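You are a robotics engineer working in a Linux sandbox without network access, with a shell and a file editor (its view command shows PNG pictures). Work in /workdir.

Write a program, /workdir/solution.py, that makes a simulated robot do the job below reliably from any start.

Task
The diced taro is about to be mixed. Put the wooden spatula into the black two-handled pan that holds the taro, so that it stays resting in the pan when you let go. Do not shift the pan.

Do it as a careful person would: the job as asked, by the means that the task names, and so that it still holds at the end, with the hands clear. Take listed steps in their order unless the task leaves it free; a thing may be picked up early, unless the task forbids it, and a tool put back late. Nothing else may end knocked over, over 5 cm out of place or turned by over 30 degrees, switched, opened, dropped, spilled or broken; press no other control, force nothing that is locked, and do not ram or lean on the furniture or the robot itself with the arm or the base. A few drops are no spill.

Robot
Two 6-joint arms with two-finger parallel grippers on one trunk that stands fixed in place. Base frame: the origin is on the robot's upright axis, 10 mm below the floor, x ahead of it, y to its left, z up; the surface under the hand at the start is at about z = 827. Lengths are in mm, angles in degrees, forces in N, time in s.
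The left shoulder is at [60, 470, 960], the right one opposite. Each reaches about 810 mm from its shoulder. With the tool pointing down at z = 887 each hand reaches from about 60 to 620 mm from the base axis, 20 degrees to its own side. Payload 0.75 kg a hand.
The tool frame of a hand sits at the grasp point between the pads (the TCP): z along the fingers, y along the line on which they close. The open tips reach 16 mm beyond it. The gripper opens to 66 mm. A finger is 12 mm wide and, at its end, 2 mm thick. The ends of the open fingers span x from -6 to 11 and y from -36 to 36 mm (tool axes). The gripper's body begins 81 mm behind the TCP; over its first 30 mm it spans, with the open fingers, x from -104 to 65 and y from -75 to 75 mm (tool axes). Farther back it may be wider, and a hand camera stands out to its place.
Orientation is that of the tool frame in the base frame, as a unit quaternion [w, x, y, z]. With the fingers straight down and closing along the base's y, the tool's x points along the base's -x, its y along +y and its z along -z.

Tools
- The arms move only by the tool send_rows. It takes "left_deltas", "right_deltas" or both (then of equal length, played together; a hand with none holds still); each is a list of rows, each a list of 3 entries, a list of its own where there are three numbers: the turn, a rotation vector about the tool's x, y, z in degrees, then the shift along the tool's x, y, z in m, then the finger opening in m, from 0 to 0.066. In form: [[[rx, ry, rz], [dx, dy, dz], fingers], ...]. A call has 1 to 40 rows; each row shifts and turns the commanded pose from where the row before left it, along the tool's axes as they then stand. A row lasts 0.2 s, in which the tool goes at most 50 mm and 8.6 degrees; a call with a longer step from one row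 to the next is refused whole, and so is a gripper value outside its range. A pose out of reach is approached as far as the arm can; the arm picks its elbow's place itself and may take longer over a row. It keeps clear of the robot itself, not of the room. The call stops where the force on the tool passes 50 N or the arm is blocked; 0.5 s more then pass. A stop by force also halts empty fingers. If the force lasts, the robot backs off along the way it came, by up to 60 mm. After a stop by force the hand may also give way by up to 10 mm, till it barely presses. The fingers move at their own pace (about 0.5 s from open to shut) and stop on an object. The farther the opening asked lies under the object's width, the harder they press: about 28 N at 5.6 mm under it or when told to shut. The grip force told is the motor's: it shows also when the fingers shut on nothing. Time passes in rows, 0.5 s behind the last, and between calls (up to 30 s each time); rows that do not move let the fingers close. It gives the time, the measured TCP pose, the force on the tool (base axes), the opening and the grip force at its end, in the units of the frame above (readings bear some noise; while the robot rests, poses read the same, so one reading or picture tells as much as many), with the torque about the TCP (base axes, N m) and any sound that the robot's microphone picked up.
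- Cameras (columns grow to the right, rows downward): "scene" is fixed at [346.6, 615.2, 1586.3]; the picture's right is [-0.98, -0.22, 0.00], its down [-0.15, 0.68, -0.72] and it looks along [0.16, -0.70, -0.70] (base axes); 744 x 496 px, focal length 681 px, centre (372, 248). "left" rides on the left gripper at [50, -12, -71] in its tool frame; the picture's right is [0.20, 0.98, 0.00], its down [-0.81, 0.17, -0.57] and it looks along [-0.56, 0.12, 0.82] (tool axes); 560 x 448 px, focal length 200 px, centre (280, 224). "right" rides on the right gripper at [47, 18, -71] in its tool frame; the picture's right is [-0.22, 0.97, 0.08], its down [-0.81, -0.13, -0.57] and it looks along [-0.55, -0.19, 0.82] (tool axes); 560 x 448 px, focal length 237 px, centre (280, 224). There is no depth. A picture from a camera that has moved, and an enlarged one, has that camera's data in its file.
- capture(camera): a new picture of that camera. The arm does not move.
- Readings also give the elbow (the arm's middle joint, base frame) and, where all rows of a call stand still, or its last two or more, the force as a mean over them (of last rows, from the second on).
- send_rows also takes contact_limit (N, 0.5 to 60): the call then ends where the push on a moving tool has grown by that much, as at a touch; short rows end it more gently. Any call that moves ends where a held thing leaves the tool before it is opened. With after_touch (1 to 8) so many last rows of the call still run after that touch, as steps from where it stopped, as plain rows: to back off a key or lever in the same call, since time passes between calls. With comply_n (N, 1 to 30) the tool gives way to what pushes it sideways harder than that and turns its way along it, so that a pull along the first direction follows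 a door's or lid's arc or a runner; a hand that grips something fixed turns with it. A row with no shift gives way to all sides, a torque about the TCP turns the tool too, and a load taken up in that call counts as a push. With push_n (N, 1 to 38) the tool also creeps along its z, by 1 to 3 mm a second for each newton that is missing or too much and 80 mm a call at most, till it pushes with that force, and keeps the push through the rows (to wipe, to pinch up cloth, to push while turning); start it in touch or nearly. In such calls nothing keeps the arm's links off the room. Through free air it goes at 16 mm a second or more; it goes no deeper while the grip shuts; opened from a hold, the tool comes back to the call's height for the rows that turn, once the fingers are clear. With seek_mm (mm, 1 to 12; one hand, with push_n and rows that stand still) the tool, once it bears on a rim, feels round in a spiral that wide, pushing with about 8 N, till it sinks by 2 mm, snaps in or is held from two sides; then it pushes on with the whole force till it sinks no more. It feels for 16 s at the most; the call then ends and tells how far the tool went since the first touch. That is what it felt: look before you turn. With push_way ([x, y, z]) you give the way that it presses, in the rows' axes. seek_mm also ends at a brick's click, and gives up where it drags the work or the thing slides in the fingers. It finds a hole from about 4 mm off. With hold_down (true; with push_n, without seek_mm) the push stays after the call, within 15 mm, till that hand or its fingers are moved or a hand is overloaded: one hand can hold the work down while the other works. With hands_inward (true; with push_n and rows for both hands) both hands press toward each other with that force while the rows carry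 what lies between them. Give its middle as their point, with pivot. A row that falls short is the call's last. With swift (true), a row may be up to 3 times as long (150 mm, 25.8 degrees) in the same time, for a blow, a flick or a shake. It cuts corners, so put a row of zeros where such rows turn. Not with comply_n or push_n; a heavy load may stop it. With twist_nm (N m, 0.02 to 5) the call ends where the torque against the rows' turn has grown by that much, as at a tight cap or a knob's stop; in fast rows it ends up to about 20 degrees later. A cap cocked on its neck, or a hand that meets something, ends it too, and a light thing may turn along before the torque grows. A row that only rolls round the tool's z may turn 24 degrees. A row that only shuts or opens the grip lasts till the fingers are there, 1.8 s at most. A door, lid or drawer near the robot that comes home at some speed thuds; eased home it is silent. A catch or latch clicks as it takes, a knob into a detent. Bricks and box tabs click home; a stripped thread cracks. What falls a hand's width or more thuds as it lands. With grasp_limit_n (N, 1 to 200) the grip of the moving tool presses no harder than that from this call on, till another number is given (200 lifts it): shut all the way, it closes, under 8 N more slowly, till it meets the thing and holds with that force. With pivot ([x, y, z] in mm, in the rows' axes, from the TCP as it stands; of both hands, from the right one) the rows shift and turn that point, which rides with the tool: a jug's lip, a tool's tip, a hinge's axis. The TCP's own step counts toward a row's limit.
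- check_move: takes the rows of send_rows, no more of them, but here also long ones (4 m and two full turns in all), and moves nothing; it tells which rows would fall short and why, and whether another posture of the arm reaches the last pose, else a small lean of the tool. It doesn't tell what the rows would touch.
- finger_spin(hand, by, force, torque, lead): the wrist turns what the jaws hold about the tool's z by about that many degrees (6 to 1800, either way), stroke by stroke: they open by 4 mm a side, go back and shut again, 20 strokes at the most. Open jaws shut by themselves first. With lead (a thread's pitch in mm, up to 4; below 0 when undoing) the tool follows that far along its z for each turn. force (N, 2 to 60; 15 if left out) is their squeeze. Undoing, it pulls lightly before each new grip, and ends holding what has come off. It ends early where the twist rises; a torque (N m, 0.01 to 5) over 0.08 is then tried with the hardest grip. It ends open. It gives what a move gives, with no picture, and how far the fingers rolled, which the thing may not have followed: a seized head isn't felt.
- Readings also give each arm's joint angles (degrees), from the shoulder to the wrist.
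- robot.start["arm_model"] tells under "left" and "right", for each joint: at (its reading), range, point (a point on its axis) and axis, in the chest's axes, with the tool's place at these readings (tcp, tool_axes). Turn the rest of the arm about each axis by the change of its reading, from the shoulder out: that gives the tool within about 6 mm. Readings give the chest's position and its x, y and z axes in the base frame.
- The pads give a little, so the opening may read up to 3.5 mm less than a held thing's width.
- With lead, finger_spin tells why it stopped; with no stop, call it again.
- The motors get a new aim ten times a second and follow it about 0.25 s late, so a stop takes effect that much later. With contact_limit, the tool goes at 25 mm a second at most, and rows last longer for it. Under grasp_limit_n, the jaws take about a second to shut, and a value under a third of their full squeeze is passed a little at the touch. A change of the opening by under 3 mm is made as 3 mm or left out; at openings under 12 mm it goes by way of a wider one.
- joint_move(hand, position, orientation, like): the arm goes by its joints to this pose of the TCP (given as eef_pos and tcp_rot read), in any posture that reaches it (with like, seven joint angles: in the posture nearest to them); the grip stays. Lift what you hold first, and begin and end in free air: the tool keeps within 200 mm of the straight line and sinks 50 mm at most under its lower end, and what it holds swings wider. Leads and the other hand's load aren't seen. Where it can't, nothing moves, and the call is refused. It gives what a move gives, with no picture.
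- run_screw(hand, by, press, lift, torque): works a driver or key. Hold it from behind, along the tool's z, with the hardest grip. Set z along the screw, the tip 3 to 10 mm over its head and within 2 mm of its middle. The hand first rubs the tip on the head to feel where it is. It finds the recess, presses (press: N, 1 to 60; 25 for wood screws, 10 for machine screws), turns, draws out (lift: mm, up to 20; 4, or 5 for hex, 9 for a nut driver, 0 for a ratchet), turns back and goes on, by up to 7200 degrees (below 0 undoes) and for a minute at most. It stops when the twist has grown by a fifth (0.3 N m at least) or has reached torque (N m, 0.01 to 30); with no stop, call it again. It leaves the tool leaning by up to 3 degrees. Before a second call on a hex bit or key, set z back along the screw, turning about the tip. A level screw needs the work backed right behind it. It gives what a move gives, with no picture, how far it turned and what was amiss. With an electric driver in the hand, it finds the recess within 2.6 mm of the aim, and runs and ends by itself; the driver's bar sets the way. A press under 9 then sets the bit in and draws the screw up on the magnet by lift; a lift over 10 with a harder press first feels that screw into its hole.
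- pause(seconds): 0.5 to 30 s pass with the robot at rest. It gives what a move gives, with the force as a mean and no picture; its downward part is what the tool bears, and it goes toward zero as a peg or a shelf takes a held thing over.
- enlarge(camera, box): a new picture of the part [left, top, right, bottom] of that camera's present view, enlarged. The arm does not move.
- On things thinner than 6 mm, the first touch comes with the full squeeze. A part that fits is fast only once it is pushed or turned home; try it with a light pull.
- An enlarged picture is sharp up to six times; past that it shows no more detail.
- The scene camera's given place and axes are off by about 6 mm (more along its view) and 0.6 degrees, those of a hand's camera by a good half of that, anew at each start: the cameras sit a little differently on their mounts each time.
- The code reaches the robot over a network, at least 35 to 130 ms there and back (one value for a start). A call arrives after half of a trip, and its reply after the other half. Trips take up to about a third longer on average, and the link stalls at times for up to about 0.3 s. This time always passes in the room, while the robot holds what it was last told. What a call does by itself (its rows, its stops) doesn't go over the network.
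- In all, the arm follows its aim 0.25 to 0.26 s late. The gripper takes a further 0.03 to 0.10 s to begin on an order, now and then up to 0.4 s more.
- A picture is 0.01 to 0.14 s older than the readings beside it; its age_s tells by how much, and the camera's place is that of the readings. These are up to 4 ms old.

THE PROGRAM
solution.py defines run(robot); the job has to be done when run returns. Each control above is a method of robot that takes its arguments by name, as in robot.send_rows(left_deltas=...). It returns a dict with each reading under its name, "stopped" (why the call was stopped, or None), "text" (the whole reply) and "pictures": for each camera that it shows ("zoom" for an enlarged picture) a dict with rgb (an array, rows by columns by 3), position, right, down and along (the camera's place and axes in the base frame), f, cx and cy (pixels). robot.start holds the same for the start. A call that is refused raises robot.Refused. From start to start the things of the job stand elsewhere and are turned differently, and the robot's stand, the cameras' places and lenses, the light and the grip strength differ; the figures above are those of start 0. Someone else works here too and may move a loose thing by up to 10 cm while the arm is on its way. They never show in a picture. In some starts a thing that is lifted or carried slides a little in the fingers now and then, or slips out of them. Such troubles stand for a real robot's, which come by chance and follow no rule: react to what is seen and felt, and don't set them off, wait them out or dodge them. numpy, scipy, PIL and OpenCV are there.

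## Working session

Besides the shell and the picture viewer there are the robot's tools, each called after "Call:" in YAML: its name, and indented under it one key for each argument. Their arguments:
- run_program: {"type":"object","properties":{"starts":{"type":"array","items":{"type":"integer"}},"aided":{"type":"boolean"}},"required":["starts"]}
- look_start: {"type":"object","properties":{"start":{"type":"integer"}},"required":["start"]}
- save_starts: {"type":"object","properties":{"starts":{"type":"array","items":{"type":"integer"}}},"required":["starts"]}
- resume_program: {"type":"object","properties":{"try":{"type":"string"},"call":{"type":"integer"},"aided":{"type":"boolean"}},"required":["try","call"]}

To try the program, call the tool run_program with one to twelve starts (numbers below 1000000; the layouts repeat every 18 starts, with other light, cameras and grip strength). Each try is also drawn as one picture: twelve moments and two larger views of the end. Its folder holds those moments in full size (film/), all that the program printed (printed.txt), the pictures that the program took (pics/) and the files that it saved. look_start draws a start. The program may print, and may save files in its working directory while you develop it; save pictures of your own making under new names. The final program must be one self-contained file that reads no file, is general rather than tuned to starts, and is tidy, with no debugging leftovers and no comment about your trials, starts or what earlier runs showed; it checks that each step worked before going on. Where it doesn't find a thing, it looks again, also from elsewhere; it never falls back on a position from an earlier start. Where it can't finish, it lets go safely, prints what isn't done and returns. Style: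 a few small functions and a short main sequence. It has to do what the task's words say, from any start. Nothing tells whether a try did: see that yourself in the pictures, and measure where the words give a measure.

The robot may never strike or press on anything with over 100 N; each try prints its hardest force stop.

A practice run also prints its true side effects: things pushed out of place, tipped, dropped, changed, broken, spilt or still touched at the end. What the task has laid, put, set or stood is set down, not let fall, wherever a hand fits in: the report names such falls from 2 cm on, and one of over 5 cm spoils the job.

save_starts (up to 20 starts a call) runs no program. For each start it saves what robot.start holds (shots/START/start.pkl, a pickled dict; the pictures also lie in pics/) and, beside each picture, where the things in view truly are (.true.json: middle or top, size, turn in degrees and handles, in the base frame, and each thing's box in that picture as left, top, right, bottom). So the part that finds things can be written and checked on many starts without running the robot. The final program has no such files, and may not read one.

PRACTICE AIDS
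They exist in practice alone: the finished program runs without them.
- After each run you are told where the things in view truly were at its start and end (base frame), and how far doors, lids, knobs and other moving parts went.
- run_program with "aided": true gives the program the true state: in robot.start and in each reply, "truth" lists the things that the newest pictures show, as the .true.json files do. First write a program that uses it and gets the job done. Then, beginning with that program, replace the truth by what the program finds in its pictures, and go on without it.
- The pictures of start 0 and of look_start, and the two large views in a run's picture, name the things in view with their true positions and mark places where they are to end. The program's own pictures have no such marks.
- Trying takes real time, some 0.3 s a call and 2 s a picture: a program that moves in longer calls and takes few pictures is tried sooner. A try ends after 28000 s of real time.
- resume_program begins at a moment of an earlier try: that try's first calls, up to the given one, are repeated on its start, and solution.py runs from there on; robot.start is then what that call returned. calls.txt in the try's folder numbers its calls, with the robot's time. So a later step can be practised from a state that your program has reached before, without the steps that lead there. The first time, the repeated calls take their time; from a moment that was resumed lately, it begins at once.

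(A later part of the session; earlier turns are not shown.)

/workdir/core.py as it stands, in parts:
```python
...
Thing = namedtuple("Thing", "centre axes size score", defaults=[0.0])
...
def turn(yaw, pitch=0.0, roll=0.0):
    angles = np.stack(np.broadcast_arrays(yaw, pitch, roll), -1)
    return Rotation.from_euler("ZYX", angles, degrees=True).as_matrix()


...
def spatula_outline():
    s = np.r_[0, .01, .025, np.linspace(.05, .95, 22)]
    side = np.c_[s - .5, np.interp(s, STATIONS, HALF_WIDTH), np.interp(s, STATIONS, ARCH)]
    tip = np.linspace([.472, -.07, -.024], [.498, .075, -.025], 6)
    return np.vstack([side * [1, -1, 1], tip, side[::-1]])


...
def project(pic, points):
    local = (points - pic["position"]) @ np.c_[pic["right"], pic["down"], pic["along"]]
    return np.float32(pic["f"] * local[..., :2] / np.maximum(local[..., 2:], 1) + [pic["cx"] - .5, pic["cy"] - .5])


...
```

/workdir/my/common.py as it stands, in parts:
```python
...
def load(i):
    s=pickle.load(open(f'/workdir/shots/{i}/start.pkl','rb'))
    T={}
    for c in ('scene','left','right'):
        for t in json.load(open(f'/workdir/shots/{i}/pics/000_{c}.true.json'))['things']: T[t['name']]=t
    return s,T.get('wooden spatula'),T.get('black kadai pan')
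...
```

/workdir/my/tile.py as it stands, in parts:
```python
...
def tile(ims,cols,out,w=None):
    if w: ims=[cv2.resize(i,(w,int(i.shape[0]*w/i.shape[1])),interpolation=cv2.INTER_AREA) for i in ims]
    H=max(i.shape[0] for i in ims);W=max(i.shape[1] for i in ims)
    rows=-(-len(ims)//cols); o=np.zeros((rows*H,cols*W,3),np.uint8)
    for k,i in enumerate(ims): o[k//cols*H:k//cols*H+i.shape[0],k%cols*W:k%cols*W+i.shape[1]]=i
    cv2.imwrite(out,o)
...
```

View /workdir/runs/009_start3/film.png

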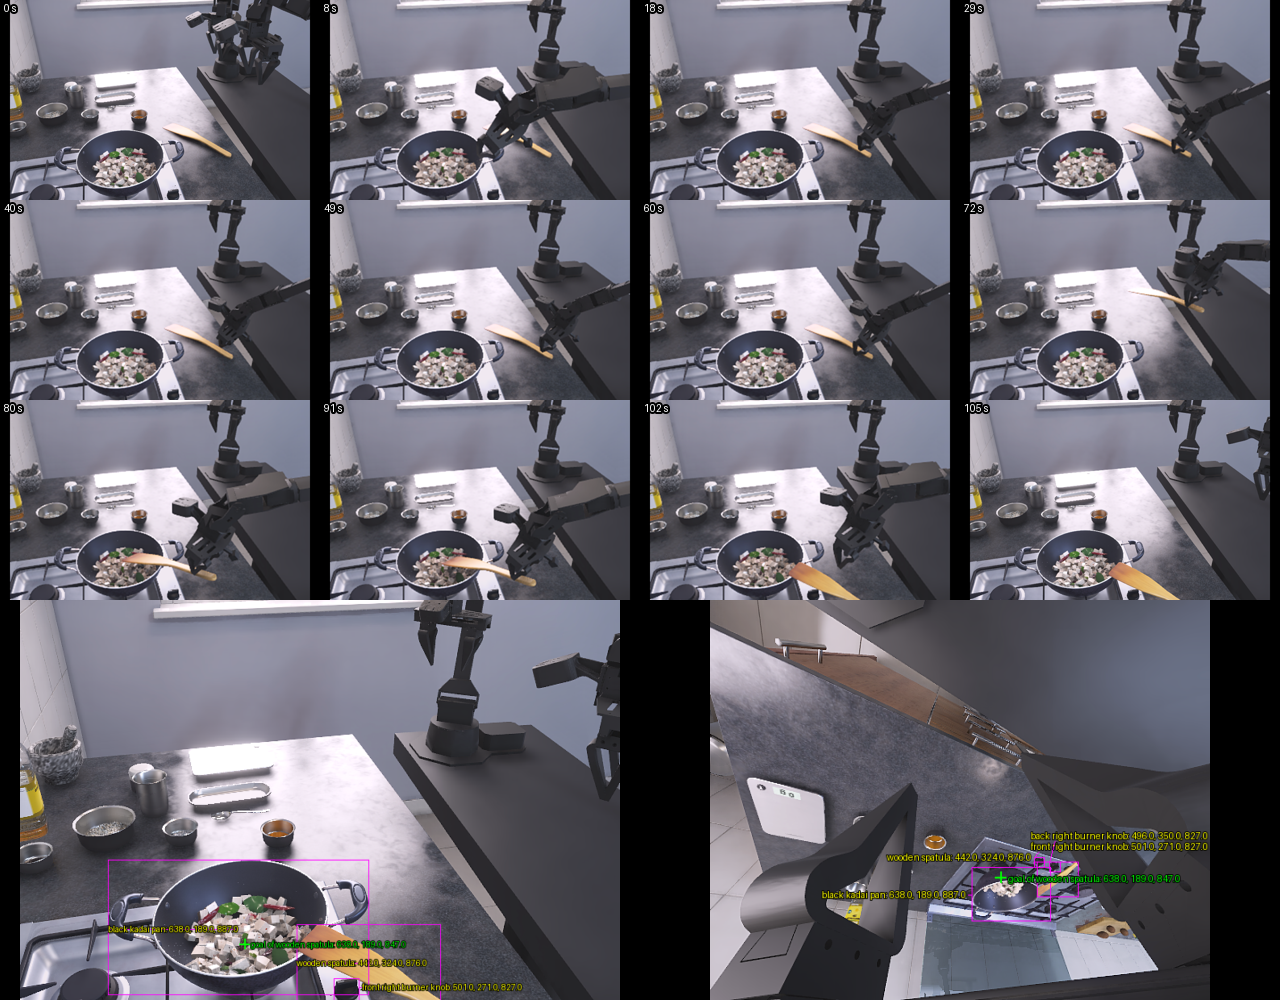

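```bash
cd /workdir && cat -n core.py
```

```text
     1	"""Lay the wooden spatula in the pan: the blade on the taro, the handle on the rim.
     2	
     3	Lengths are in mm and angles in degrees. A pose is a position and a matrix of axes.
     4	The spatula's x axis runs from its handle to its blade, the pan's through its two handles.
     5	"""
     6	from collections import namedtuple
     7	from itertools import product
     8	
     9	import cv2
    10	import numpy as np
    11	from scipy.optimize import differential_evolution
    12	from scipy.spatial.transform import Rotation
    13	
    14	Thing = namedtuple("Thing", "centre axes size score", defaults=[0.0])
    15	Grip = namedtuple("Grip", "arm station lean flip")  # station: 0 at the handle's end, 1 at the blade's
    16	
    17	UP = np.array([0.0, 0.0, 1.0])
    18	FINGERS_DOWN = np.diag([-1.0, 1.0, -1.0])
    19	ARM_LENGTH, HAND_LENGTH = 605, 200  # shoulder to wrist, wrist to TCP
    20	PINCH = 11  # a flat thing is held this far beyond the TCP
    21	HAND_HULL = np.array([*product((-104, 0, 65), (-75, 0, 75), (-81, -140)), *product([0], (-40, 40), (16, -30))])
    22	
    23	# The pan's radius is a first guess. Its proportions are in radii, the spatula's in its own length.
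    24	PAN_RADIUS = 122
    25	PAN_HANDLE_REACH, PAN_HANDLE_HALF_WIDTH, RIM_OVER_COUNTER, SPATULA_LENGTH = 1.47, 0.4, 0.88, 2.35
    26	STATIONS = [0, .01, .04, .2, .37, .45, .53, .65, .76, .92, .97]
    27	HALF_WIDTH = [.010, .028, .041, .040, .039, .046, .062, .087, .096, .102, .095]
    28	ARCH = [-.014, -.014, -.013, -.001, .013, .016, .015, .007, -.003, -.018, -.023]
    29	HALF_THICKNESS = 0.014
    30	HOLD_STATION, REST_STATION, REST_SLOPE = 0.19, 0.31, 17
    31	SPATULA_SEEN, RIM_SEEN = 0.3, 0.25  # least scores of a believable fit
    32	
    33	
    34	class Setback(Exception):
    35	    """A step did not work, and the job has to go on from a fresh look."""
    36	
    37	
    38	# ---------------------------------------------------------------- geometry
    39	
    40	def turn(yaw, pitch=0.0, roll=0.0):
    41	    angles = np.stack(np.broadcast_arrays(yaw, pitch, roll), -1)
    42	    return Rotation.from_euler("ZYX", angles, degrees=True).as_matrix()
    43	
    44	
    45	def tool_axes(yaw, lean=0.0):
    46	    """Fingers down, their tips leaning forward along the heading."""
    47	    return turn(yaw, -lean) @ FINGERS_DOWN
    48	
    49	
    50	def heading(vector):
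    51	    return np.degrees(np.arctan2(vector[1], vector[0]))
    52	
    53	
    54	def wrap(angle):
    55	    return (angle + 180) % 360 - 180
    56	
    57	
    58	def spatula_point(spatula, station, lift=0.0):
    59	    return spatula.centre + spatula.size * spatula.axes @ [station - .5, 0, np.interp(station, STATIONS, ARCH) + lift]
    60	
    61	
    62	def spatula_outline():
    63	    s = np.r_[0, .01, .025, np.linspace(.05, .95, 22)]
    64	    side = np.c_[s - .5, np.interp(s, STATIONS, HALF_WIDTH), np.interp(s, STATIONS, ARCH)]
    65	    tip = np.linspace([.472, -.07, -.024], [.498, .075, -.025], 6)
    66	    return np.vstack([side * [1, -1, 1], tip, side[::-1]])
    67	
    68	
    69	def gap_to_pan(pan, points):
    70	    """Least distance from the points to the room that the pan and its handles take up or overhang."""
    71	    x, y, z = ((np.asarray(points) - pan.centre) @ pan.axes).T
    72	    to_handles = np.maximum(abs(x) - PAN_HANDLE_REACH * pan.size, abs(y) - PAN_HANDLE_HALF_WIDTH * pan.size)
    73	    return np.maximum(np.minimum(np.hypot(x, y) - pan.size, to_handles), z - 15).min()
    74	
    75	
    76	# ---------------------------------------------------------------- seeing
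    77	
    78	def project(pic, points):
    79	    local = (points - pic["position"]) @ np.c_[pic["right"], pic["down"], pic["along"]]
    80	    return np.float32(pic["f"] * local[..., :2] / np.maximum(local[..., 2:], 1) + [pic["cx"] - .5, pic["cy"] - .5])
    81	
    82	
    83	def on_level(pic, pixels, z):
    84	    rays = (pixels - [pic["cx"] - .5, pic["cy"] - .5]) / pic["f"] @ [pic["right"], pic["down"]] + pic["along"]
    85	    return pic["position"] + rays * (z - pic["position"][2]) / np.minimum(rays[..., 2:], -1e-3)
    86	
    87	
    88	def sample(image, pixels):
    89	    return cv2.remap(np.float32(image), np.float32(pixels), None, cv2.INTER_LINEAR, borderValue=np.nan)
    90	
    91	
    92	def woodness(pic):
    93	    red, _, blue = cv2.split(cv2.GaussianBlur(np.float32(pic["rgb"]), (0, 0), .7))
    94	    colour_cast = np.median((red + 10) / (blue + 10))
    95	    return (red - colour_cast * blue) / 80
    96	
    97	
    98	def brightness(pic):
    99	    return cv2.GaussianBlur(np.float32(pic["rgb"]).mean(2), (0, 0), .6) + 20
   100	
   101	
   102	def fit(pic, outline, match, guess, pivot, shifts, angles, draws):
   103	    """Shift the guess and turn it about the pivot, within these limits, till its outline best matches the picture."""
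   104	    def poses(x):
   105	        axes = guess.axes @ turn(*(x[:, 3:] * angles).T)
   106	        lever = (guess.centre - pivot) @ guess.axes + x[:, :3] * shifts
   107	        return pivot + np.einsum("nij,nj->ni", axes, lever), axes
   108	
   109	    def cost(x):
   110	        centres, axes = poses(x.T)
   111	        pixels = project(pic, centres[:, None] + guess.size * outline @ axes.transpose(0, 2, 1))
   112	        outward = (np.roll(pixels, -1, 1) - np.roll(pixels, 1, 1))[..., ::-1] * np.float32([-1, 1])
   113	        outward /= np.hypot(outward[..., :1], outward[..., 1:]) + 1e-6
   114	        return .02 * (x ** 2).sum(0) - np.nan_to_num(match(pixels, outward)).mean(1)
   115	
   116	    pool = np.random.default_rng(0).triangular(-1, 0, 1, (draws, 6))
   117	    best = differential_evolution(cost, [(-1, 1)] * 6, init=pool[np.argsort(cost(pool.T))[:100]], maxiter=150, tol=2e-3,
   118	                                  strategy="randtobest1bin", recombination=.9, polish=False, seed=0,
   119	                                  vectorized=True, updating="deferred")
   120	    centres, axes = poses(best.x[None])
   121	    return Thing(centres[0], axes[0], guess.size, -best.fun)
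   122	
   123	
   124	def fit_spatula(pic, guess, pivot, shifts, angles):
   125	    """The spatula's outline is a sharp edge with the colour of wood on its inside only."""
   126	    wood, light = woodness(pic), brightness(pic) / 80
   127	
   128	    def match(pixels, outward):
   129	        colour = sample(wood, pixels - 3 * outward) - sample(wood, pixels + 3 * outward)
   130	        edge = sample(light, pixels - .8 * outward) - sample(light, pixels + .8 * outward)
   131	        return np.tanh(1.5 * colour) * (1 + np.tanh(abs(edge))) / 2
   132	
   133	    return fit(pic, spatula_outline(), match, guess, pivot, shifts, angles, 4000)
   134	
   135	
   136	def fit_rim(pic, guess, pivot, shifts, angles):
   137	    """The pan's rim is a thin bright line with an even, dark wall on its inside."""
   138	    light = np.log(brightness(pic))
   139	    width = max(2.0, 4.5 * pic["f"] / float(np.linalg.norm(guess.centre - pic["position"])))
   140	
   141	    def match(pixels, outward):
   142	        wall, inner, line, outer = (sample(light, pixels + k * width * outward) for k in (-2, -1, 0, 1))
   143	        step = np.clip(line - np.maximum(wall, inner) - abs(wall - inner), 0, 1)
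   144	        return np.sqrt(step * np.clip(line - outer + .15, 0, 1))
   145	
   146	    return fit(pic, turn(np.arange(0, 360, 6))[:, :, 0], match, guess, pivot, shifts, angles, 30000)
   147	
   148	
   149	def best_of(things):
   150	    return max(things, key=lambda thing: thing.score)
   151	
   152	
   153	def spatula_candidates(pic, z, size):
   154	    """Fit the spatula, either way round, to every long wood-coloured patch within reach."""
   155	    _, labels, stats, _ = cv2.connectedComponentsWithStats(np.uint8(woodness(pic) > .4))
   156	    for label in 1 + np.flatnonzero(stats[1:, cv2.CC_STAT_AREA] > 100):
   157	        points = on_level(pic, np.argwhere(labels == label)[:, ::-1], z)
   158	        middle = (points.min(0) + points.max(0)) / 2
   159	        way = np.linalg.eigh(np.cov(points.T))[1][:, -1]
   160	        if .3 * size < np.ptp(points @ way) < 2 * size and np.hypot(*middle[:2]) < 950:
   161	            for yaw in heading(way), heading(-way):
   162	                yield fit_spatula(pic, Thing(middle, turn(yaw), size), middle, (130, 70, 70), (25, 12, 8))
   163	
   164	
   165	def pan_candidates(pic, z):
   166	    """Fit the rim at the best few places where a plan view shows a ring, a bare wall and a heap of dice."""
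   167	    xs, ys = np.meshgrid(np.arange(200, 1100, 3), np.arange(-700, 700, 3))
   168	    grid = np.dstack([xs, ys, np.full(xs.shape, z)])
   169	    edges = np.minimum(cv2.morphologyEx(np.log(brightness(pic)), cv2.MORPH_GRADIENT, np.ones((3, 3))), .7)
   170	    plan = np.nan_to_num(sample(edges, project(pic, grid)))
   171	    distance = 3 * np.hypot(*np.mgrid[-55:56, -55:56])
   172	    radii = np.arange(.8 * PAN_RADIUS, 1.25 * PAN_RADIUS, 3)
   173	    votes = np.zeros((len(radii), *plan.shape))
   174	    for k, radius in enumerate(radii):
   175	        rim, wall, heap = abs(distance - radius) < 3, abs(distance - .88 * radius) < 5, distance < .4 * radius
   176	        votes[k] = cv2.filter2D(plan, -1, rim / rim.sum() - wall / wall.sum() + .5 * heap / heap.sum())
   177	    for _ in range(3):
   178	        k, row, column = np.unravel_index(votes.argmax(), votes.shape)
   179	        votes[:, np.linalg.norm(grid - grid[row, column], axis=2) < 50] = 0
   180	        centre = pic["position"] + (grid[row, column] - pic["position"]) * PAN_RADIUS / radii[k]
   181	        yield fit_rim(pic, Thing(centre, np.eye(3), PAN_RADIUS), centre, (40, 40, 40), (0, 2, 2))
   182	
   183	
   184	def handles_heading(pic, pan):
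   185	    """Each of the pan's handles is a pair of bright wires that run from the rim into a dark grip."""
   186	    light = np.log(brightness(pic))
   187	
   188	    def around(points):
   189	        mirrored = np.vstack([np.multiply(points, [x, y, 1]) for x, y in product((-1, 1), repeat=2)])
   190	        seen = sample(light, project(pic, pan.centre + pan.size * mirrored @ turn(-np.arange(180))))
   191	        return seen.reshape(180, 4, -1)
   192	
   193	    wire, left, right = (around(np.linspace([1.03, .34 + y, -.01], [1.14, .32 + y, .02], 4)) for y in (0, -.05, .05))
   194	    grip = around([[1.22, .31, .04], [1.27, .29, .05], [1.33, .22, .06], [1.35, .12, .06], [1.34, .02, .06]])
   195	    votes = np.clip(wire - np.maximum(left, right), 0, .4) + np.clip(wire - grip.max(2, keepdims=True), -.2, .5)
   196	    return np.nan_to_num(votes).mean((1, 2)).argmax()
   197	
   198	
   199	# ---------------------------------------------------------------- the arms
   200	
   201	class Arm:
   202	    def __init__(self, robot, name):
   203	        self.robot, self.name, self.reading = robot, name, robot.start
   204	        self.side = 1 if name == "left" else -1
   205	        self.shoulder = np.add(robot.start["chest position"], robot.start["arm_model"][name]["point"][1])
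   206	        self.opening = 66
   207	
   208	    def pose(self):
   209	        w, x, y, z = self.reading[self.name + "_tcp_rot"]
   210	        return np.array(self.reading[self.name + "_eef_pos"]), Rotation.from_quat([x, y, z, w]).as_matrix()
   211	
   212	    def holds(self):
   213	        return self.opening == 0 and self.reading[self.name + "_grip_width"] > 4
   214	
   215	    def look(self):
   216	        return self.robot.capture(camera=self.name)["pictures"][self.name]
   217	
   218	    def strain(self, position, axes):
   219	        """How hard a pose is for the joints: up to 1 it leaves them room to spare."""
   220	        wrist = position - HAND_LENGTH * axes[:, 2] - self.shoulder
   221	        stretch = np.linalg.norm(wrist)
   222	        dip = np.degrees(np.arccos(min(1, stretch / ARM_LENGTH)) - np.arcsin(wrist[2] / stretch))
   223	        hand = turn(heading(wrist), dip).T @ axes @ turn(0, -90)
   224	        _, bend, _ = Rotation.from_matrix(hand).as_euler("XYX", degrees=True)
   225	        spin = wrap(heading(-axes[:, 0]) - heading(position - self.shoulder))
   226	        return max(stretch / (ARM_LENGTH - 25), 250 / stretch, bend / 115, abs(spin) / 155)
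   227	
   228	    def path(self, start, goal, step=35):
   229	        """Poses along a straight line, turning the way round that the wrist allows."""
   230	        ends = []
   231	        for position, axes in start, goal:
   232	            yaw, pitch, roll = Rotation.from_matrix(axes @ FINGERS_DOWN).as_euler("ZYX", degrees=True)
   233	            outward = heading(position - self.shoulder)
   234	            ends.append(np.r_[position, outward + wrap(yaw - outward), pitch, roll])
   235	        change = ends[1] - ends[0]
   236	        count = 1 + int(max(np.linalg.norm(change[:3]) / step, np.linalg.norm(change[3:]) / 6))
   237	        return [(q[:3], turn(*q[3:]) @ FINGERS_DOWN) for q in np.linspace(*ends, count + 1)]
   238	
   239	    def send(self, rows):
   240	        held = self.holds()
   241	        for first in range(0, len(rows), 40):
   242	            self.reading = self.robot.send_rows(**{self.name + "_deltas": rows[first:first + 40]})
   243	            if held and self.opening == 0 and not self.holds():
   244	                raise Setback("the spatula slipped out of the fingers")
   245	            if self.reading["stopped"]:
   246	                raise Setback(self.reading["stopped"])
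   247	
   248	    def move(self, position, axes, within=np.inf, step=35):
   249	        """Go to a pose. The soft joints fall short of it, so go on till the reading is near enough."""
   250	        for _ in range(4):
   251	            poses = self.path(self.pose(), (np.asarray(position), axes), step)
   252	            self.send([[Rotation.from_matrix(a.T @ b).as_rotvec(degrees=True).tolist(),
   253	                        ((q - p) @ a / 1000).tolist(), self.opening / 1000]
   254	                       for (p, a), (q, b) in zip(poses, poses[1:])])
   255	            if np.linalg.norm(self.pose()[0] - position) < within:
   256	                break
   257	
   258	    def shift(self, by, **pace):
   259	        position, axes = self.pose()
   260	        self.move(position + by, axes, **pace)
   261	
   262	    def set_fingers(self, opening):
   263	        self.opening = opening
   264	        self.send([[[0, 0, 0], [0, 0, 0], opening / 1000]] * 2)
   265	
   266	    def feel_down(self, lowest, pushes=3):
   267	        """Sink in small steps till the hand no longer follows them; tell whether it met something."""
   268	        heights = [self.pose()[0][2]]
   269	        while heights[-1] > lowest:
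   270	            self.shift(-2 * UP)
   271	            heights.append(self.pose()[0][2])
   272	            window = pushes if heights[0] - heights[-1] > 6 else 15  # at first, friction alone holds the joints
   273	            if len(heights) > window and heights[-1 - window] - heights[-1] < .5 * pushes:
   274	                return True
   275	        return False
   276	
   277	    def let_go(self):
   278	        """Open just enough to clear what is held, and back off along the fingers."""
   279	        self.set_fingers(min(66, max(self.reading[self.name + "_grip_width"], 22) + 16))
   280	        self.shift(30 * UP - 50 * self.pose()[1][:, 2], step=12)
   281	
   282	    def park(self):
   283	        home = self.shoulder + [120, -200 * self.side, 170]
   284	        position, axes = self.pose()
   285	        if np.linalg.norm(position - home) > 50:
   286	            if position[2] < home[2] - 100:
   287	                inward = (self.shoulder - position) * [.06, .06, 0]
   288	                self.move(np.r_[position[:2], home[2] - 60] + inward, axes)
   289	            self.opening = 66
   290	            self.move(home, tool_axes(-45 * self.side), within=40)
   291	
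   292	
   293	# ---------------------------------------------------------------- finding
   294	
   295	def scene_picture(robot):
   296	    return robot.capture(camera="scene")["pictures"]["scene"]
   297	
   298	
   299	def find(robot, arms, candidates, least_score, name):
   300	    """Look with the scene camera and, if that fails, with the hands from several places."""
   301	    for arm, x, y in [(None, 0, 0), *product(arms, (300, 430), (130, 330))]:
   302	        if arm:
   303	            arm.move([x, y * arm.side, arm.shoulder[2] + 170], tool_axes(0))
   304	        pic = arm.look() if arm else scene_picture(robot)
   305	        if arm:
   306	            arm.park()
   307	        seen = [thing for thing in candidates(pic) if thing.score > least_score]
   308	        if seen:
   309	            return best_of(seen), pic
   310	    raise Setback(f"the {name} is not to be seen")
   311	
   312	
   313	def find_spatula(robot, arms, pan):
   314	    z = pan.centre[2] - RIM_OVER_COUNTER * pan.size + 8
   315	    spatula, pic = find(robot, arms, lambda pic: spatula_candidates(pic, z, SPATULA_LENGTH * pan.size),
   316	                        SPATULA_SEEN, "spatula")
   317	    return spatula._replace(centre=on_level(pic, project(pic, spatula.centre), z), axes=turn(heading(spatula.axes[:, 0])))
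   318	
   319	
   320	def laying_heading(arm, pan):
   321	    """Point the blade away from the shoulder as nearly as keeps the fingers off the pan's handles."""
   322	    outward = heading(pan.centre - arm.shoulder)
   323	    free = heading(pan.axes[:, 0]) + np.r_[40:141, -140:-39]
   324	    return wrap(free[np.argmin(abs(wrap(free - outward)))])
   325	
   326	
   327	def over_rim(arm, pan, yaw, height):
   328	    return pan.centre + turn(yaw) @ [-1.3 * pan.size, 0, height]
   329	
   330	
   331	def measure_pan(robot, arms):
   332	    """Find the pan, then measure its rim from where the hand will lay the spatula.
   333	
   334	    Gives the pan, the arm on its side, the heading to lay the spatula in, and
   335	    the skew: the turn by which that hand's readings are out of level there.
   336	    """
   337	    far, far_pic = find(robot, arms, lambda pic: pan_candidates(pic, arms[0].shoulder[2] - 30), RIM_SEEN, "pan")
   338	    pan = far._replace(axes=turn(handles_heading(far_pic, far)))
   339	    arm = min(arms, key=lambda arm: np.linalg.norm(pan.centre - arm.shoulder))
   340	    yaw, skew = laying_heading(arm, pan), np.eye(3)
   341	    for height, shift, angle in (190, 70, 13), (100, 25, 5):
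   342	        arm.move(over_rim(arm, pan, yaw, height), skew @ tool_axes(yaw, 35), within=12)
   343	        pic, tcp = arm.look(), arm.pose()[0]
   344	        guess = Thing(tcp + skew @ (pan.centre - tcp), skew, pan.size)
   345	        near = fit_rim(pic, guess, pic["position"], [shift] * 3, [angle] * 3)
   346	        if near.score < RIM_SEEN:
   347	            raise Setback("the hand does not see the pan's rim")
   348	        skew = Rotation.align_vectors([near.axes[:, 2]], [UP])[0].as_matrix()
   349	        ray = (near.centre - pic["position"]) @ skew / near.size
   350	        baseline = (far.centre - far_pic["position"]) / far.size - ray
   351	        size = (pic["position"] - far_pic["position"]) @ baseline / (baseline @ baseline)
   352	        size = np.clip(size, .88 * PAN_RADIUS, 1.12 * PAN_RADIUS)
   353	        pan = Thing(tcp + (pic["position"] - tcp) @ skew + size * ray, pan.axes, size)
   354	    return pan, arm, yaw, skew
   355	
   356	
   357	# ---------------------------------------------------------------- planning
   358	
   359	def grip_pose(spatula, grip, back=0):
   360	    axes = tool_axes(heading(spatula.axes[:, 0]) + grip.flip, grip.lean)
   361	    return spatula_point(spatula, grip.station) - (PINCH + back) * axes[:, 2], axes
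   362	
   363	
   364	def grip_strain(spatula, grip, pan):
   365	    """Up to 1 where the arm reaches this grip and the hand stays clear of the pan."""
   366	    poses = [grip_pose(spatula, grip, back) for back in (0, 100)]
   367	    gap = min(gap_to_pan(pan, position + HAND_HULL @ axes.T) for position, axes in poses)
   368	    return max(1 + (30 - gap) / 600, *(grip.arm.strain(*pose) for pose in poses))
   369	
   370	
   371	def resting_spatula(pan, yaw, station=REST_STATION):
   372	    """The spatula as it is to lie, with this station of its handle on the rim."""
   373	    spatula = Thing(np.zeros(3), turn(yaw, REST_SLOPE), SPATULA_LENGTH * pan.size)
   374	    rim = pan.centre - pan.size * turn(yaw)[:, 0]
   375	    return spatula._replace(centre=rim - spatula_point(spatula, station, -HALF_THICKNESS))
   376	
   377	
   378	def laying_grip(arm, pan, yaw):
   379	    """The grip near the handle's end, slanted toward the blade as far as the reach to the pan calls for."""
   380	    position = spatula_point(resting_spatula(pan, yaw), HOLD_STATION)
   381	    lean = min(range(25, 46, 3), key=lambda lean: max(.97, arm.strain(position, tool_axes(yaw, lean - REST_SLOPE))))
   382	    return Grip(arm, HOLD_STATION, lean, 0)
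   383	
   384	
   385	def spatula_ends(spatula):
   386	    return [spatula_point(spatula, station) for station in (0, .5, 1)]
   387	
   388	
   389	def is_handy(spatula, grip, pan, strain=1.0):
   390	    return grip_strain(spatula, grip, pan) < strain and gap_to_pan(pan, spatula_ends(spatula)) > 30
   391	
   392	
   393	def plan_relay(spatula, pan, arms, final_grip):
   394	    """Choose a grip, a place on the counter in front of the hob that suits the final grip, and a height to carry at."""
   395	    plans = []
   396	    for y, yaw in product(range(-140, 141, 40), (-80 * final_grip.arm.side, heading(spatula.axes[:, 0]))):
   397	        goal = Thing(np.array([pan.centre[0] - 2.5 * pan.size, y, spatula.centre[2]]), turn(yaw), spatula.size)
   398	        handy = is_handy(goal, final_grip, pan, .97)
   399	        for grip in map(Grip._make, product(arms, (.38, .2), (0, 15, 30), (0, 180))):
   400	            strain = max(grip_strain(place, grip, pan) for place in (spatula, goal))
   401	            if strain < 1.03:
   402	                position, axes = grip_pose(spatula, grip)
   403	                ends = (spatula_ends(spatula) - position) @ axes
   404	                end = grip_pose(goal, grip)
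   405	                swing = grip.arm.path((end[0], axes), end)[::3]
   406	                height = 85 if min(gap_to_pan(pan, p + ends @ a.T) for p, a in swing) > 45 else 180
   407	                strain = max(strain, *(grip.arm.strain(p + height * UP, a) for p, a in swing))
   408	                cost = 10 * max(strain, .95) - .8 * handy + grip.lean / 300 - grip.station + (height + abs(y)) / 2000
   409	                plans.append((cost, grip, goal, height))
   410	    if not plans:
   411	        raise Setback("neither hand can get at the spatula")
   412	    return min(plans, key=lambda plan: plan[0])[1:]
   413	
   414	
   415	# ---------------------------------------------------------------- handling
   416	
   417	def approach(spatula, grip, pan):
   418	    """Bring the open fingers just over the handle, looking again at every stage in case it has been moved."""
   419	    arm, stages, stage = grip.arm, (120, 60, 35), 0
   420	    position, axes = grip_pose(spatula, grip, stages[0])
   421	    arm.move(position + 60 * UP + (arm.shoulder - position) * [.08, .08, 0], axes)
   422	    for _ in range(9):
   423	        arm.move(*grip_pose(spatula, grip, stages[stage]), within=8)
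   424	        pic, aim = arm.look(), spatula_point(spatula, grip.station)
   425	        spatula = best_of([fit_spatula(pic, spatula, pic["position"], (50, 50, 40), (14, 14, 10)),
   426	                           *spatula_candidates(pic, aim[2], spatula.size)])
   427	        if spatula.score < SPATULA_SEEN or grip_strain(spatula, grip, pan) > 1.04:
   428	            raise Setback("the spatula is not where the hand can take it")
   429	        stage = stage + 1 if np.linalg.norm(spatula_point(spatula, grip.station) - aim) < stages[stage] / 2 else 0
   430	        if stage == len(stages):
   431	            return spatula
   432	    raise Setback("the hand does not settle over the spatula")
   433	
   434	
   435	def see_held(arm, held):
   436	    """Measure anew how the spatula sits in the fingers; it is given in the tool's frame."""
   437	    pic, (position, axes) = arm.look(), arm.pose()
   438	    guess = Thing(position + axes @ held.centre, axes @ held.axes, held.size)
   439	    seen = fit_spatula(pic, guess, position + PINCH * axes[:, 2], (45, 10, 15), (10, 30, 8))
   440	    if seen.score < SPATULA_SEEN:
   441	        raise Setback("the spatula does not sit in the fingers as it should")
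   442	    return Thing((seen.centre - position) @ axes, axes.T @ seen.axes, seen.size)
   443	
   444	
   445	def pick_up(spatula, grip, pan):
   446	    """Pinch the handle with the fingertips on the counter, lift it a little, and tell how it is held."""
   447	    arm = grip.arm
   448	    spatula = approach(spatula, grip, pan)
   449	    position, axes = grip_pose(spatula, grip)
   450	    arm.move(position + 22 * UP, axes, within=4, step=12)
   451	    arm.feel_down(position[2] - 16)
   452	    arm.set_fingers(30)
   453	    arm.shift(-1.5 * UP)
   454	    arm.set_fingers(0)
   455	    if not 14 < arm.reading[arm.name + "_grip_width"] < 34:
   456	        arm.let_go()
   457	        raise Setback("the fingers missed the handle")
   458	    arm.shift(45 * UP, step=10)
   459	    return see_held(arm, Thing((spatula.centre - position) @ axes, axes.T @ spatula.axes, spatula.size))
   460	
   461	
   462	def relay(spatula, pan, grip, goal, height):
   463	    """Take the spatula to the goal on the counter and set it down there."""
   464	    arm = grip.arm
   465	    pick_up(spatula, grip, pan)
   466	    position, axes = grip_pose(goal, grip)
   467	    arm.move(position + height * UP, arm.pose()[1], within=20)
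   468	    arm.move(position + height * UP, axes)
   469	    arm.move(position + 30 * UP, axes, within=8, step=15)
   470	    arm.feel_down(position[2] - 30)
   471	    arm.let_go()
   472	
   473	
   474	def pose_to_lay(held, pan, yaw, skew):
   475	    """The tool's pose that puts the held spatula to rest, with the fingers outside the rim."""
   476	    pinched_at = .5 + (PINCH * UP - held.centre) @ held.axes[:, 0] / held.size
   477	    rest = resting_spatula(pan, yaw, max(REST_STATION, pinched_at + .11))
   478	    axes = rest.axes @ held.axes.T
   479	    return rest.centre - axes @ held.centre, skew @ axes
   480	
   481	
   482	def lay_in_pan(robot, arm, held, pan, yaw, skew):
   483	    position, axes = arm.pose()
   484	    above = over_rim(arm, pan, yaw, 100)
   485	    arm.move(np.r_[position[:2], above[2]], axes, within=25)
   486	    arm.move(above, skew @ turn(yaw) @ held.axes.T, within=15)
   487	    scene_picture(robot)
   488	    for height in 55, 22:
   489	        held = see_held(arm, held)
   490	        position, axes = pose_to_lay(held, pan, yaw, skew)
   491	        arm.move(position + height * UP, axes, within=height / 5, step=12)
   492	    arm.feel_down(position[2] - 8, pushes=2)
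   493	    see_held(arm, held)
   494	    arm.let_go()
   495	    arm.look()
   496	
   497	
   498	def lies_in_pan(robot):
   499	    scene_picture(robot)
   500	    return True
   501	
   502	
   503	def run(robot):
   504	    arms = [Arm(robot, "left"), Arm(robot, "right")]
   505	    arms[1].park()
   506	    pan, layer, yaw, skew = measure_pan(robot, arms)
   507	    for _ in range(6):
   508	        try:
   509	            for arm in arms:
   510	                arm.park()
   511	            spatula = find_spatula(robot, arms, pan)
   512	            grip = laying_grip(layer, pan, yaw)
   513	            if not is_handy(spatula, grip, pan):
   514	                relay(spatula, pan, *plan_relay(spatula, pan, arms, grip))
   515	                continue
   516	            lay_in_pan(robot, layer, pick_up(spatula, grip, pan), pan, yaw, skew)
   517	            layer.park()
   518	            if lies_in_pan(robot):
   519	                return
   520	        except Setback as setback:
   521	            print("Setback:", setback)
```

```bash
cd /workdir && cat my/debug_tail.py my/mk.sh my/ed.py my/common.py my/tile.py; ls runs; ls runs/009_start3 runs/009_start3/pics
```

```text
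# ======== development wrapper ========
import pickle as _pk, time as _time
np.set_printoptions(precision=1, suppress=True, linewidth=220)
_D = dict(truth={}, fits=[], lines=[], clock=0, depth=0)
def _log(*a): _D['lines'].append('%6.1f ' % _D['clock'] + ' '.join(str(x) for x in a))
def _tr():
    s, p = _D['truth'].get('wooden spatula'), _D['truth'].get('black kadai pan')
    return ('S%s y%s t%s f%s ' % (np.array(s['centre'], int), s['yaw'], s['tilt'], s['foot_top_z'][0]) if s else '') + ('P%s y%s t%s' % (np.array(p['centre'], int), p['yaw'], p['tilt']) if p else '')
class _Proxy:
    def __init__(s, r):
        s.r = r; s.start = r.start; s.Refused = r.Refused; s.note(r.start)
    def note(s, r):
        for t in r.get('truth') or []: _D['truth'][t['name']] = t
        _D['clock'] = r.get('clock', _D['clock'])
    def __getattr__(s, n):
        def call(**kw):
            r = getattr(s.r, n)(**kw); s.note(r)
            if n == 'send_rows':
                h = 'left' if 'left_deltas' in kw else 'right'
                _log('   .', h[0], len(kw[h + '_deltas']), np.array(r[h + '_eef_pos']), 'F', np.array(r[h + '_ft_force']), 'w', r[h + '_grip_width'], 'j', np.array(r[h + '_joint angles'], int)[[1, 3, 4, 5, 6]], _tr(), r['stopped'] or '', r['text'].split('chest axes')[-1].partition('\n')[2][:200].replace('\n', '|') if not r['stopped'] else '')
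            return r
        return call
def _f(x):
    if isinstance(x, Thing): return '<%s ypr%s L%.0f s%.2f>' % (x.centre, Rotation.from_matrix(x.axes).as_euler('ZYX', degrees=True), x.size, x.score)
    if isinstance(x, Arm): return x.name
    if isinstance(x, tuple): return '(' + ', '.join(_f(y) for y in x) + ')'
    if isinstance(x, np.ndarray) and x.shape == (3, 3): return 'rv%s' % Rotation.from_matrix(x).as_rotvec(degrees=True)
    if isinstance(x, float): return '%.2f' % x
    if isinstance(x, dict): return 'pic'
    return str(x)
def _wrapfn(name):
    fn = globals()[name]
    def g(*a, **k):
        t = _time.process_time(); old = _D.get('in'); 
        if not name.startswith('fit_'): _D['in'] = name
        try: r = fn(*a, **k)
        except Exception as e:
            _log(name, 'RAISED', e); raise
        finally: _D['in'] = old
        if name.startswith('fit_'):
            _D['fits'].append((name, old, a[0], tuple(a[1]), a[2:], tuple(r), dict(_D['truth']), _D['clock']))
            _log('  ', name, _f(r))
        else: _log(name, '->', _f(r), '|', _tr(), 'cpu%.1f' % (_time.process_time() - t))
        return r
    globals()[name] = g
for _n in 'fit_spatula fit_rim find_spatula measure_pan plan_relay approach see_held pick_up relay lay_in_pan lies_in_pan set_down pan_drift'.split():
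    if _n in globals(): _wrapfn(_n)
_run = run
def run(robot):
    try: _run(_Proxy(robot))
    finally:
        open('log.txt', 'w').write('\n'.join(_D['lines']) + '\n')
        _pk.dump(_D['fits'], open('fits.pkl', 'wb'))
#!/bin/bash
cd /workdir; cat core.py my/debug_tail.py > solution.py; python3 -c "import solution"
import re
def replace_def(name,new,path='/workdir/core.py'):
    s=open(path).read()
    m=re.search(r'^( *)def %s\(.*?(?=^\1\S|^\S|\Z)'%name,s,re.S|re.M)
    body=m.group(0); tail=body[len(body.rstrip('\n')):]
    s=s[:m.start()]+(new.strip('\n')+tail if new else '')+s[m.end():]
    open(path,'w').write(s)
def sub(a,b,path='/workdir/core.py'):
    s=open(path).read(); assert s.count(a)==1,(s.count(a),a); open(path,'w').write(s.replace(a,b))
import pickle, json, numpy as np, cv2, sys
sys.path.insert(0,'/workdir/my'); sys.path.insert(0,'/workdir')
from tile import tile
np.set_printoptions(precision=1,suppress=True,linewidth=200)
def load(i):
    s=pickle.load(open(f'/workdir/shots/{i}/start.pkl','rb'))
    T={}
    for c in ('scene','left','right'):
        for t in json.load(open(f'/workdir/shots/{i}/pics/000_{c}.true.json'))['things']: T[t['name']]=t
    return s,T.get('wooden spatula'),T.get('black kadai pan')
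def proj(p,P):
    d=np.asarray(P,float)-p['position']; z=d@p['along']
    return np.stack([p['cx']+p['f']*(d@p['right'])/z-.5,p['cy']+p['f']*(d@p['down'])/z-.5],-1)
def rect(p,c,yaw,a,b,res=1,img=None):
    u=np.array([np.cos(np.radians(yaw)),np.sin(np.radians(yaw)),0]);v=np.array([-u[1],u[0],0])
    A,B=np.meshgrid(np.arange(-a,a,res),np.arange(b,-b,-res))
    uv=proj(p,np.array(c)+A[...,None]*u+B[...,None]*v).astype(np.float32)
    return cv2.remap(p['rgb'][...,::-1].copy() if img is None else img,uv[...,0],uv[...,1],cv2.INTER_LINEAR)
import sys,cv2,numpy as np
def tile(ims,cols,out,w=None):
    if w: ims=[cv2.resize(i,(w,int(i.shape[0]*w/i.shape[1])),interpolation=cv2.INTER_AREA) for i in ims]
    H=max(i.shape[0] for i in ims);W=max(i.shape[1] for i in ims)
    rows=-(-len(ims)//cols); o=np.zeros((rows*H,cols*W,3),np.uint8)
    for k,i in enumerate(ims): o[k//cols*H:k//cols*H+i.shape[0],k%cols*W:k%cols*W+i.shape[1]]=i
    cv2.imwrite(out,o)
if __name__=='__main__':
    tile([cv2.putText(cv2.imread(f),f.split('/')[-1],(5,20),0,.6,(0,0,255),2) for f in sys.argv[4:]],int(sys.argv[2]),sys.argv[1],int(sys.argv[3]) or None)
002_start11
006_start11
007_start11
008_start0
008_start23
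009_start0
009_start23
009_start3
runs/009_start3:
calls.txt
film
film.png
fits.pkl
log.txt
pics
printed.txt
solution.py

runs/009_start3/pics:
000_left.json
000_left.png
000_right.json
000_right.png
000_scene.json
000_scene.png
002_scene.json
002_scene.png
004_left.json
004_left.png
007_left.json
007_left.png
010_scene.json
010_scene.png
013_left.json
013_left.png
015_left.json
015_left.png
018_left.json
018_left.png
049_scene.json
049_scene.png
052_left.json
052_left.png
054_left.json
054_left.png
057_left.json
057_left.png
084_left.json
084_left.png
088_scene.json
088_scene.png
089_left.json
089_left.png
092_left.json
092_left.png
122_left.json
122_left.png
125_left.json
125_left.png
129_scene.json
129_scene.png
```

```bash
cd /workdir && cat > my/ov.py <<'EOF'
import sys,pickle
from common import *
import core
def draw(pic,name,thing,col,img):
    t=core.Thing(*thing)
    o=core.spatula_outline() if name=='fit_spatula' else core.turn(np.arange(0,360,6))[:,:,0]
    px=core.project(pic,t.centre+t.size*o@t.axes.T)
    for p in px:
        if abs(p).max()<3000: cv2.circle(img,(int(round(p[0])),int(round(p[1]))),1,col,-1)
if __name__=='__main__':
    ims=[]
    fn=sys.argv[2].split(',')
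    for d in sys.argv[3:]:
        for name,caller,pic,guess,args,res,truth,clock in pickle.load(open(f'/workdir/runs/{d}/fits.pkl','rb')):
            if caller in fn:
                img=pic['rgb'][...,::-1].copy()
                draw(pic,name,guess,(255,0,0),img); draw(pic,name,res,(0,255,0),img)
                cv2.putText(img,f'{d} {caller} {clock:.0f} s{res[3]:.2f}',(5,20),0,.6,(0,0,255),2); ims.append(img)
    tile(ims,3,sys.argv[1],560)
EOF
cd my && python3 ov.py /tmp/a.png see_held 009_start3 009_start0; cat ../runs/009_start3/log.txt | grep -v '^ *[0-9.]* *\. '
```

```text
   2.3    fit_rim <[637.5 186.4 910. ] ypr[-0.   0.2  0.2] L122 s0.58>
   2.3    fit_rim <[ 214.6 -255.7  912.5] ypr[ 0.   0.2 -0. ] L122 s0.03>
   2.3    fit_rim <[824.5  60.9 818.2] ypr[ 0.  -0.1 -0.7] L122 s0.05>
   6.1    fit_rim <[635.7 197.  918.8] ypr[0.7 0.2 0. ] L122 s0.70>
   7.8    fit_rim <[630.8 200.5 921.5] ypr[-1.6  0.3  0.2] L119 s0.67>
   7.8 measure_pan -> (<[631.4 200.  922.2] ypr[177.   0.   0.] L119 s0.00>, left, -43.00, rv[0.2 0.3 0. ]) | S[363  23 820] y-51.0 t0 f812.0 P[638 189 887] y-86.0 t0 cpu1.8
  11.8    fit_spatula <[328.   52.  808.7] ypr[123.6 -11.4  -5.3] L281 s0.33>
  11.8    fit_spatula <[365.3  34.  822.1] ypr[-51.3   0.4  -0.5] L281 s0.55>
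  11.8 find_spatula -> <[366.6  37.7 825.1] ypr[-51.3   0.    0. ] L281 s0.55> | S[363  23 820] y-51.0 t0 f812.0 P[638 189 887] y-86.0 t0 cpu0.2
  15.2    fit_spatula <[358.9  35.9 827.5] ypr[-50.9   0.1  -0. ] L281 s0.76>
  15.2    fit_spatula <[374.6  21.5 752. ] ypr[136.7  -8.    0.4] L281 s0.33>
  15.2    fit_spatula <[359.   35.7 827.3] ypr[-50.9   0.   -0.6] L281 s0.76>
  16.6    fit_spatula <[357.6  34.7 826.4] ypr[-51.    0.    1.7] L281 s0.71>
  16.6    fit_spatula <[375.8  38.9 817.9] ypr[129.2   1.5  -2.1] L281 s0.29>
  16.6    fit_spatula <[357.7  34.5 826.1] ypr[-51.   -0.    1.4] L281 s0.71>
  17.8    fit_spatula <[357.5  33.9 826.5] ypr[-50.9   0.3   1.6] L281 s0.68>
  17.8    fit_spatula <[436.4 -60.5 817. ] ypr[132.4 -11.8  -3.2] L281 s0.42>
  17.8    fit_spatula <[357.5  34.  826.4] ypr[-50.9   0.2   0.9] L281 s0.68>
  17.8 approach -> <[357.5  33.9 826.5] ypr[-50.9   0.3   1.6] L281 s0.68> | S[363  23 820] y-51.0 t0 f812.0 P[638 189 887] y-86.0 t0 cpu0.9
  39.9 pick_up RAISED the spatula slipped out of the fingers
  43.7    fit_spatula <[323.4  56.4 805.2] ypr[123.5 -10.6  -6. ] L281 s0.33>
  43.7    fit_spatula <[357.1  31.9 813.9] ypr[-51.5  -0.5  -1. ] L281 s0.56>
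  43.7 find_spatula -> <[362.   45.9 825.1] ypr[-51.5   0.    0. ] L281 s0.56> | S[359  30 820] y-52.0 t0 f812.0 P[638 189 887] y-86.0 t0 cpu0.2
  46.8    fit_spatula <[354.5  43.3 827.7] ypr[-51.9   0.3   0.9] L281 s0.73>
  46.8    fit_spatula <[371.6  29.3 752. ] ypr[136.   -7.5  -0.6] L281 s0.31>
  46.8    fit_spatula <[354.3  43.4 827.9] ypr[-51.9   0.4   0.4] L281 s0.73>
  48.2    fit_spatula <[354.1  42.2 826.8] ypr[-51.9   0.2   0.6] L281 s0.72>
  48.2    fit_spatula <[373.3  45.7 816.6] ypr[128.3   1.8  -1.5] L281 s0.29>
  48.2    fit_spatula <[354.   42.2 826.9] ypr[-51.9   0.3   0.7] L281 s0.72>
  49.4    fit_spatula <[354.6  41.  827.1] ypr[-52.   -0.1   1. ] L281 s0.69>
  49.4    fit_spatula <[433.5 -55.1 818. ] ypr[132.2 -11.5  -2.1] L281 s0.43>
  49.4    fit_spatula <[354.5  41.2 827.2] ypr[-51.9   0.    1. ] L281 s0.69>
  49.4 approach -> <[354.6  41.  827.1] ypr[-52.   -0.1   1. ] L281 s0.69> | S[359  30 820] y-52.0 t0 f812.0 P[638 189 887] y-86.0 t0 cpu0.9
  69.9    fit_spatula <[388.   16.  826.6] ypr[-50.7   5.6  -0.9] L281 s0.34>
  69.9 see_held -> <[-113.3   11.6   75.8] ypr[178.3 -29.2 179.9] L281 s0.00> | S[355  40 831] y-53.0 t4 f812.0 P[638 189 887] y-86.0 t0 cpu0.1
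  69.9 pick_up -> <[-113.3   11.6   75.8] ypr[178.3 -29.2 179.9] L281 s0.00> | S[355  40 831] y-53.0 t4 f812.0 P[638 189 887] y-86.0 t0 cpu1.0
  74.1    fit_spatula <[ 633.3  210.2 1005.3] ypr[-41.8   5.9  -2. ] L281 s0.30>
  74.1 see_held -> <[-117.    16.4  100.2] ypr[176.3 -35.9 179.9] L281 s0.00> | S[ 582  238 1013] y-45.0 t4 f996.0 P[638 189 887] y-86.0 t0 cpu0.1
  76.9    fit_spatula <[586.  245.  959.2] ypr[-42.2  16.8  -3.6] L281 s0.42>
  76.9 see_held -> <[-121.8   17.5  104.9] ypr[175.5 -35.2 176.7] L281 s0.00> | S[531 275 980] y-47.0 t16 f934.0 P[638 189 887] y-86.0 t0 cpu0.1
  97.4    fit_spatula <[579.5 248.6 909.3] ypr[-42.2  15.    1. ] L281 s0.37>
  97.4 see_held -> <[-120.5   17.2   98.2] ypr[175.1 -34.7 176.8] L281 s0.00> | S[528 277 925] y-47.0 t14 f882.0 P[638 189 887] y-86.0 t0 cpu0.1
 101.6 lay_in_pan -> None | S[442 324 876] y-29.0 t24 f810.0 P[638 189 887] y-86.0 t0 cpu0.4
 104.9 lies_in_pan -> True | S[442 324 876] y-29.0 t24 f810.0 P[638 189 887] y-86.0 t0 cpu0.0
```

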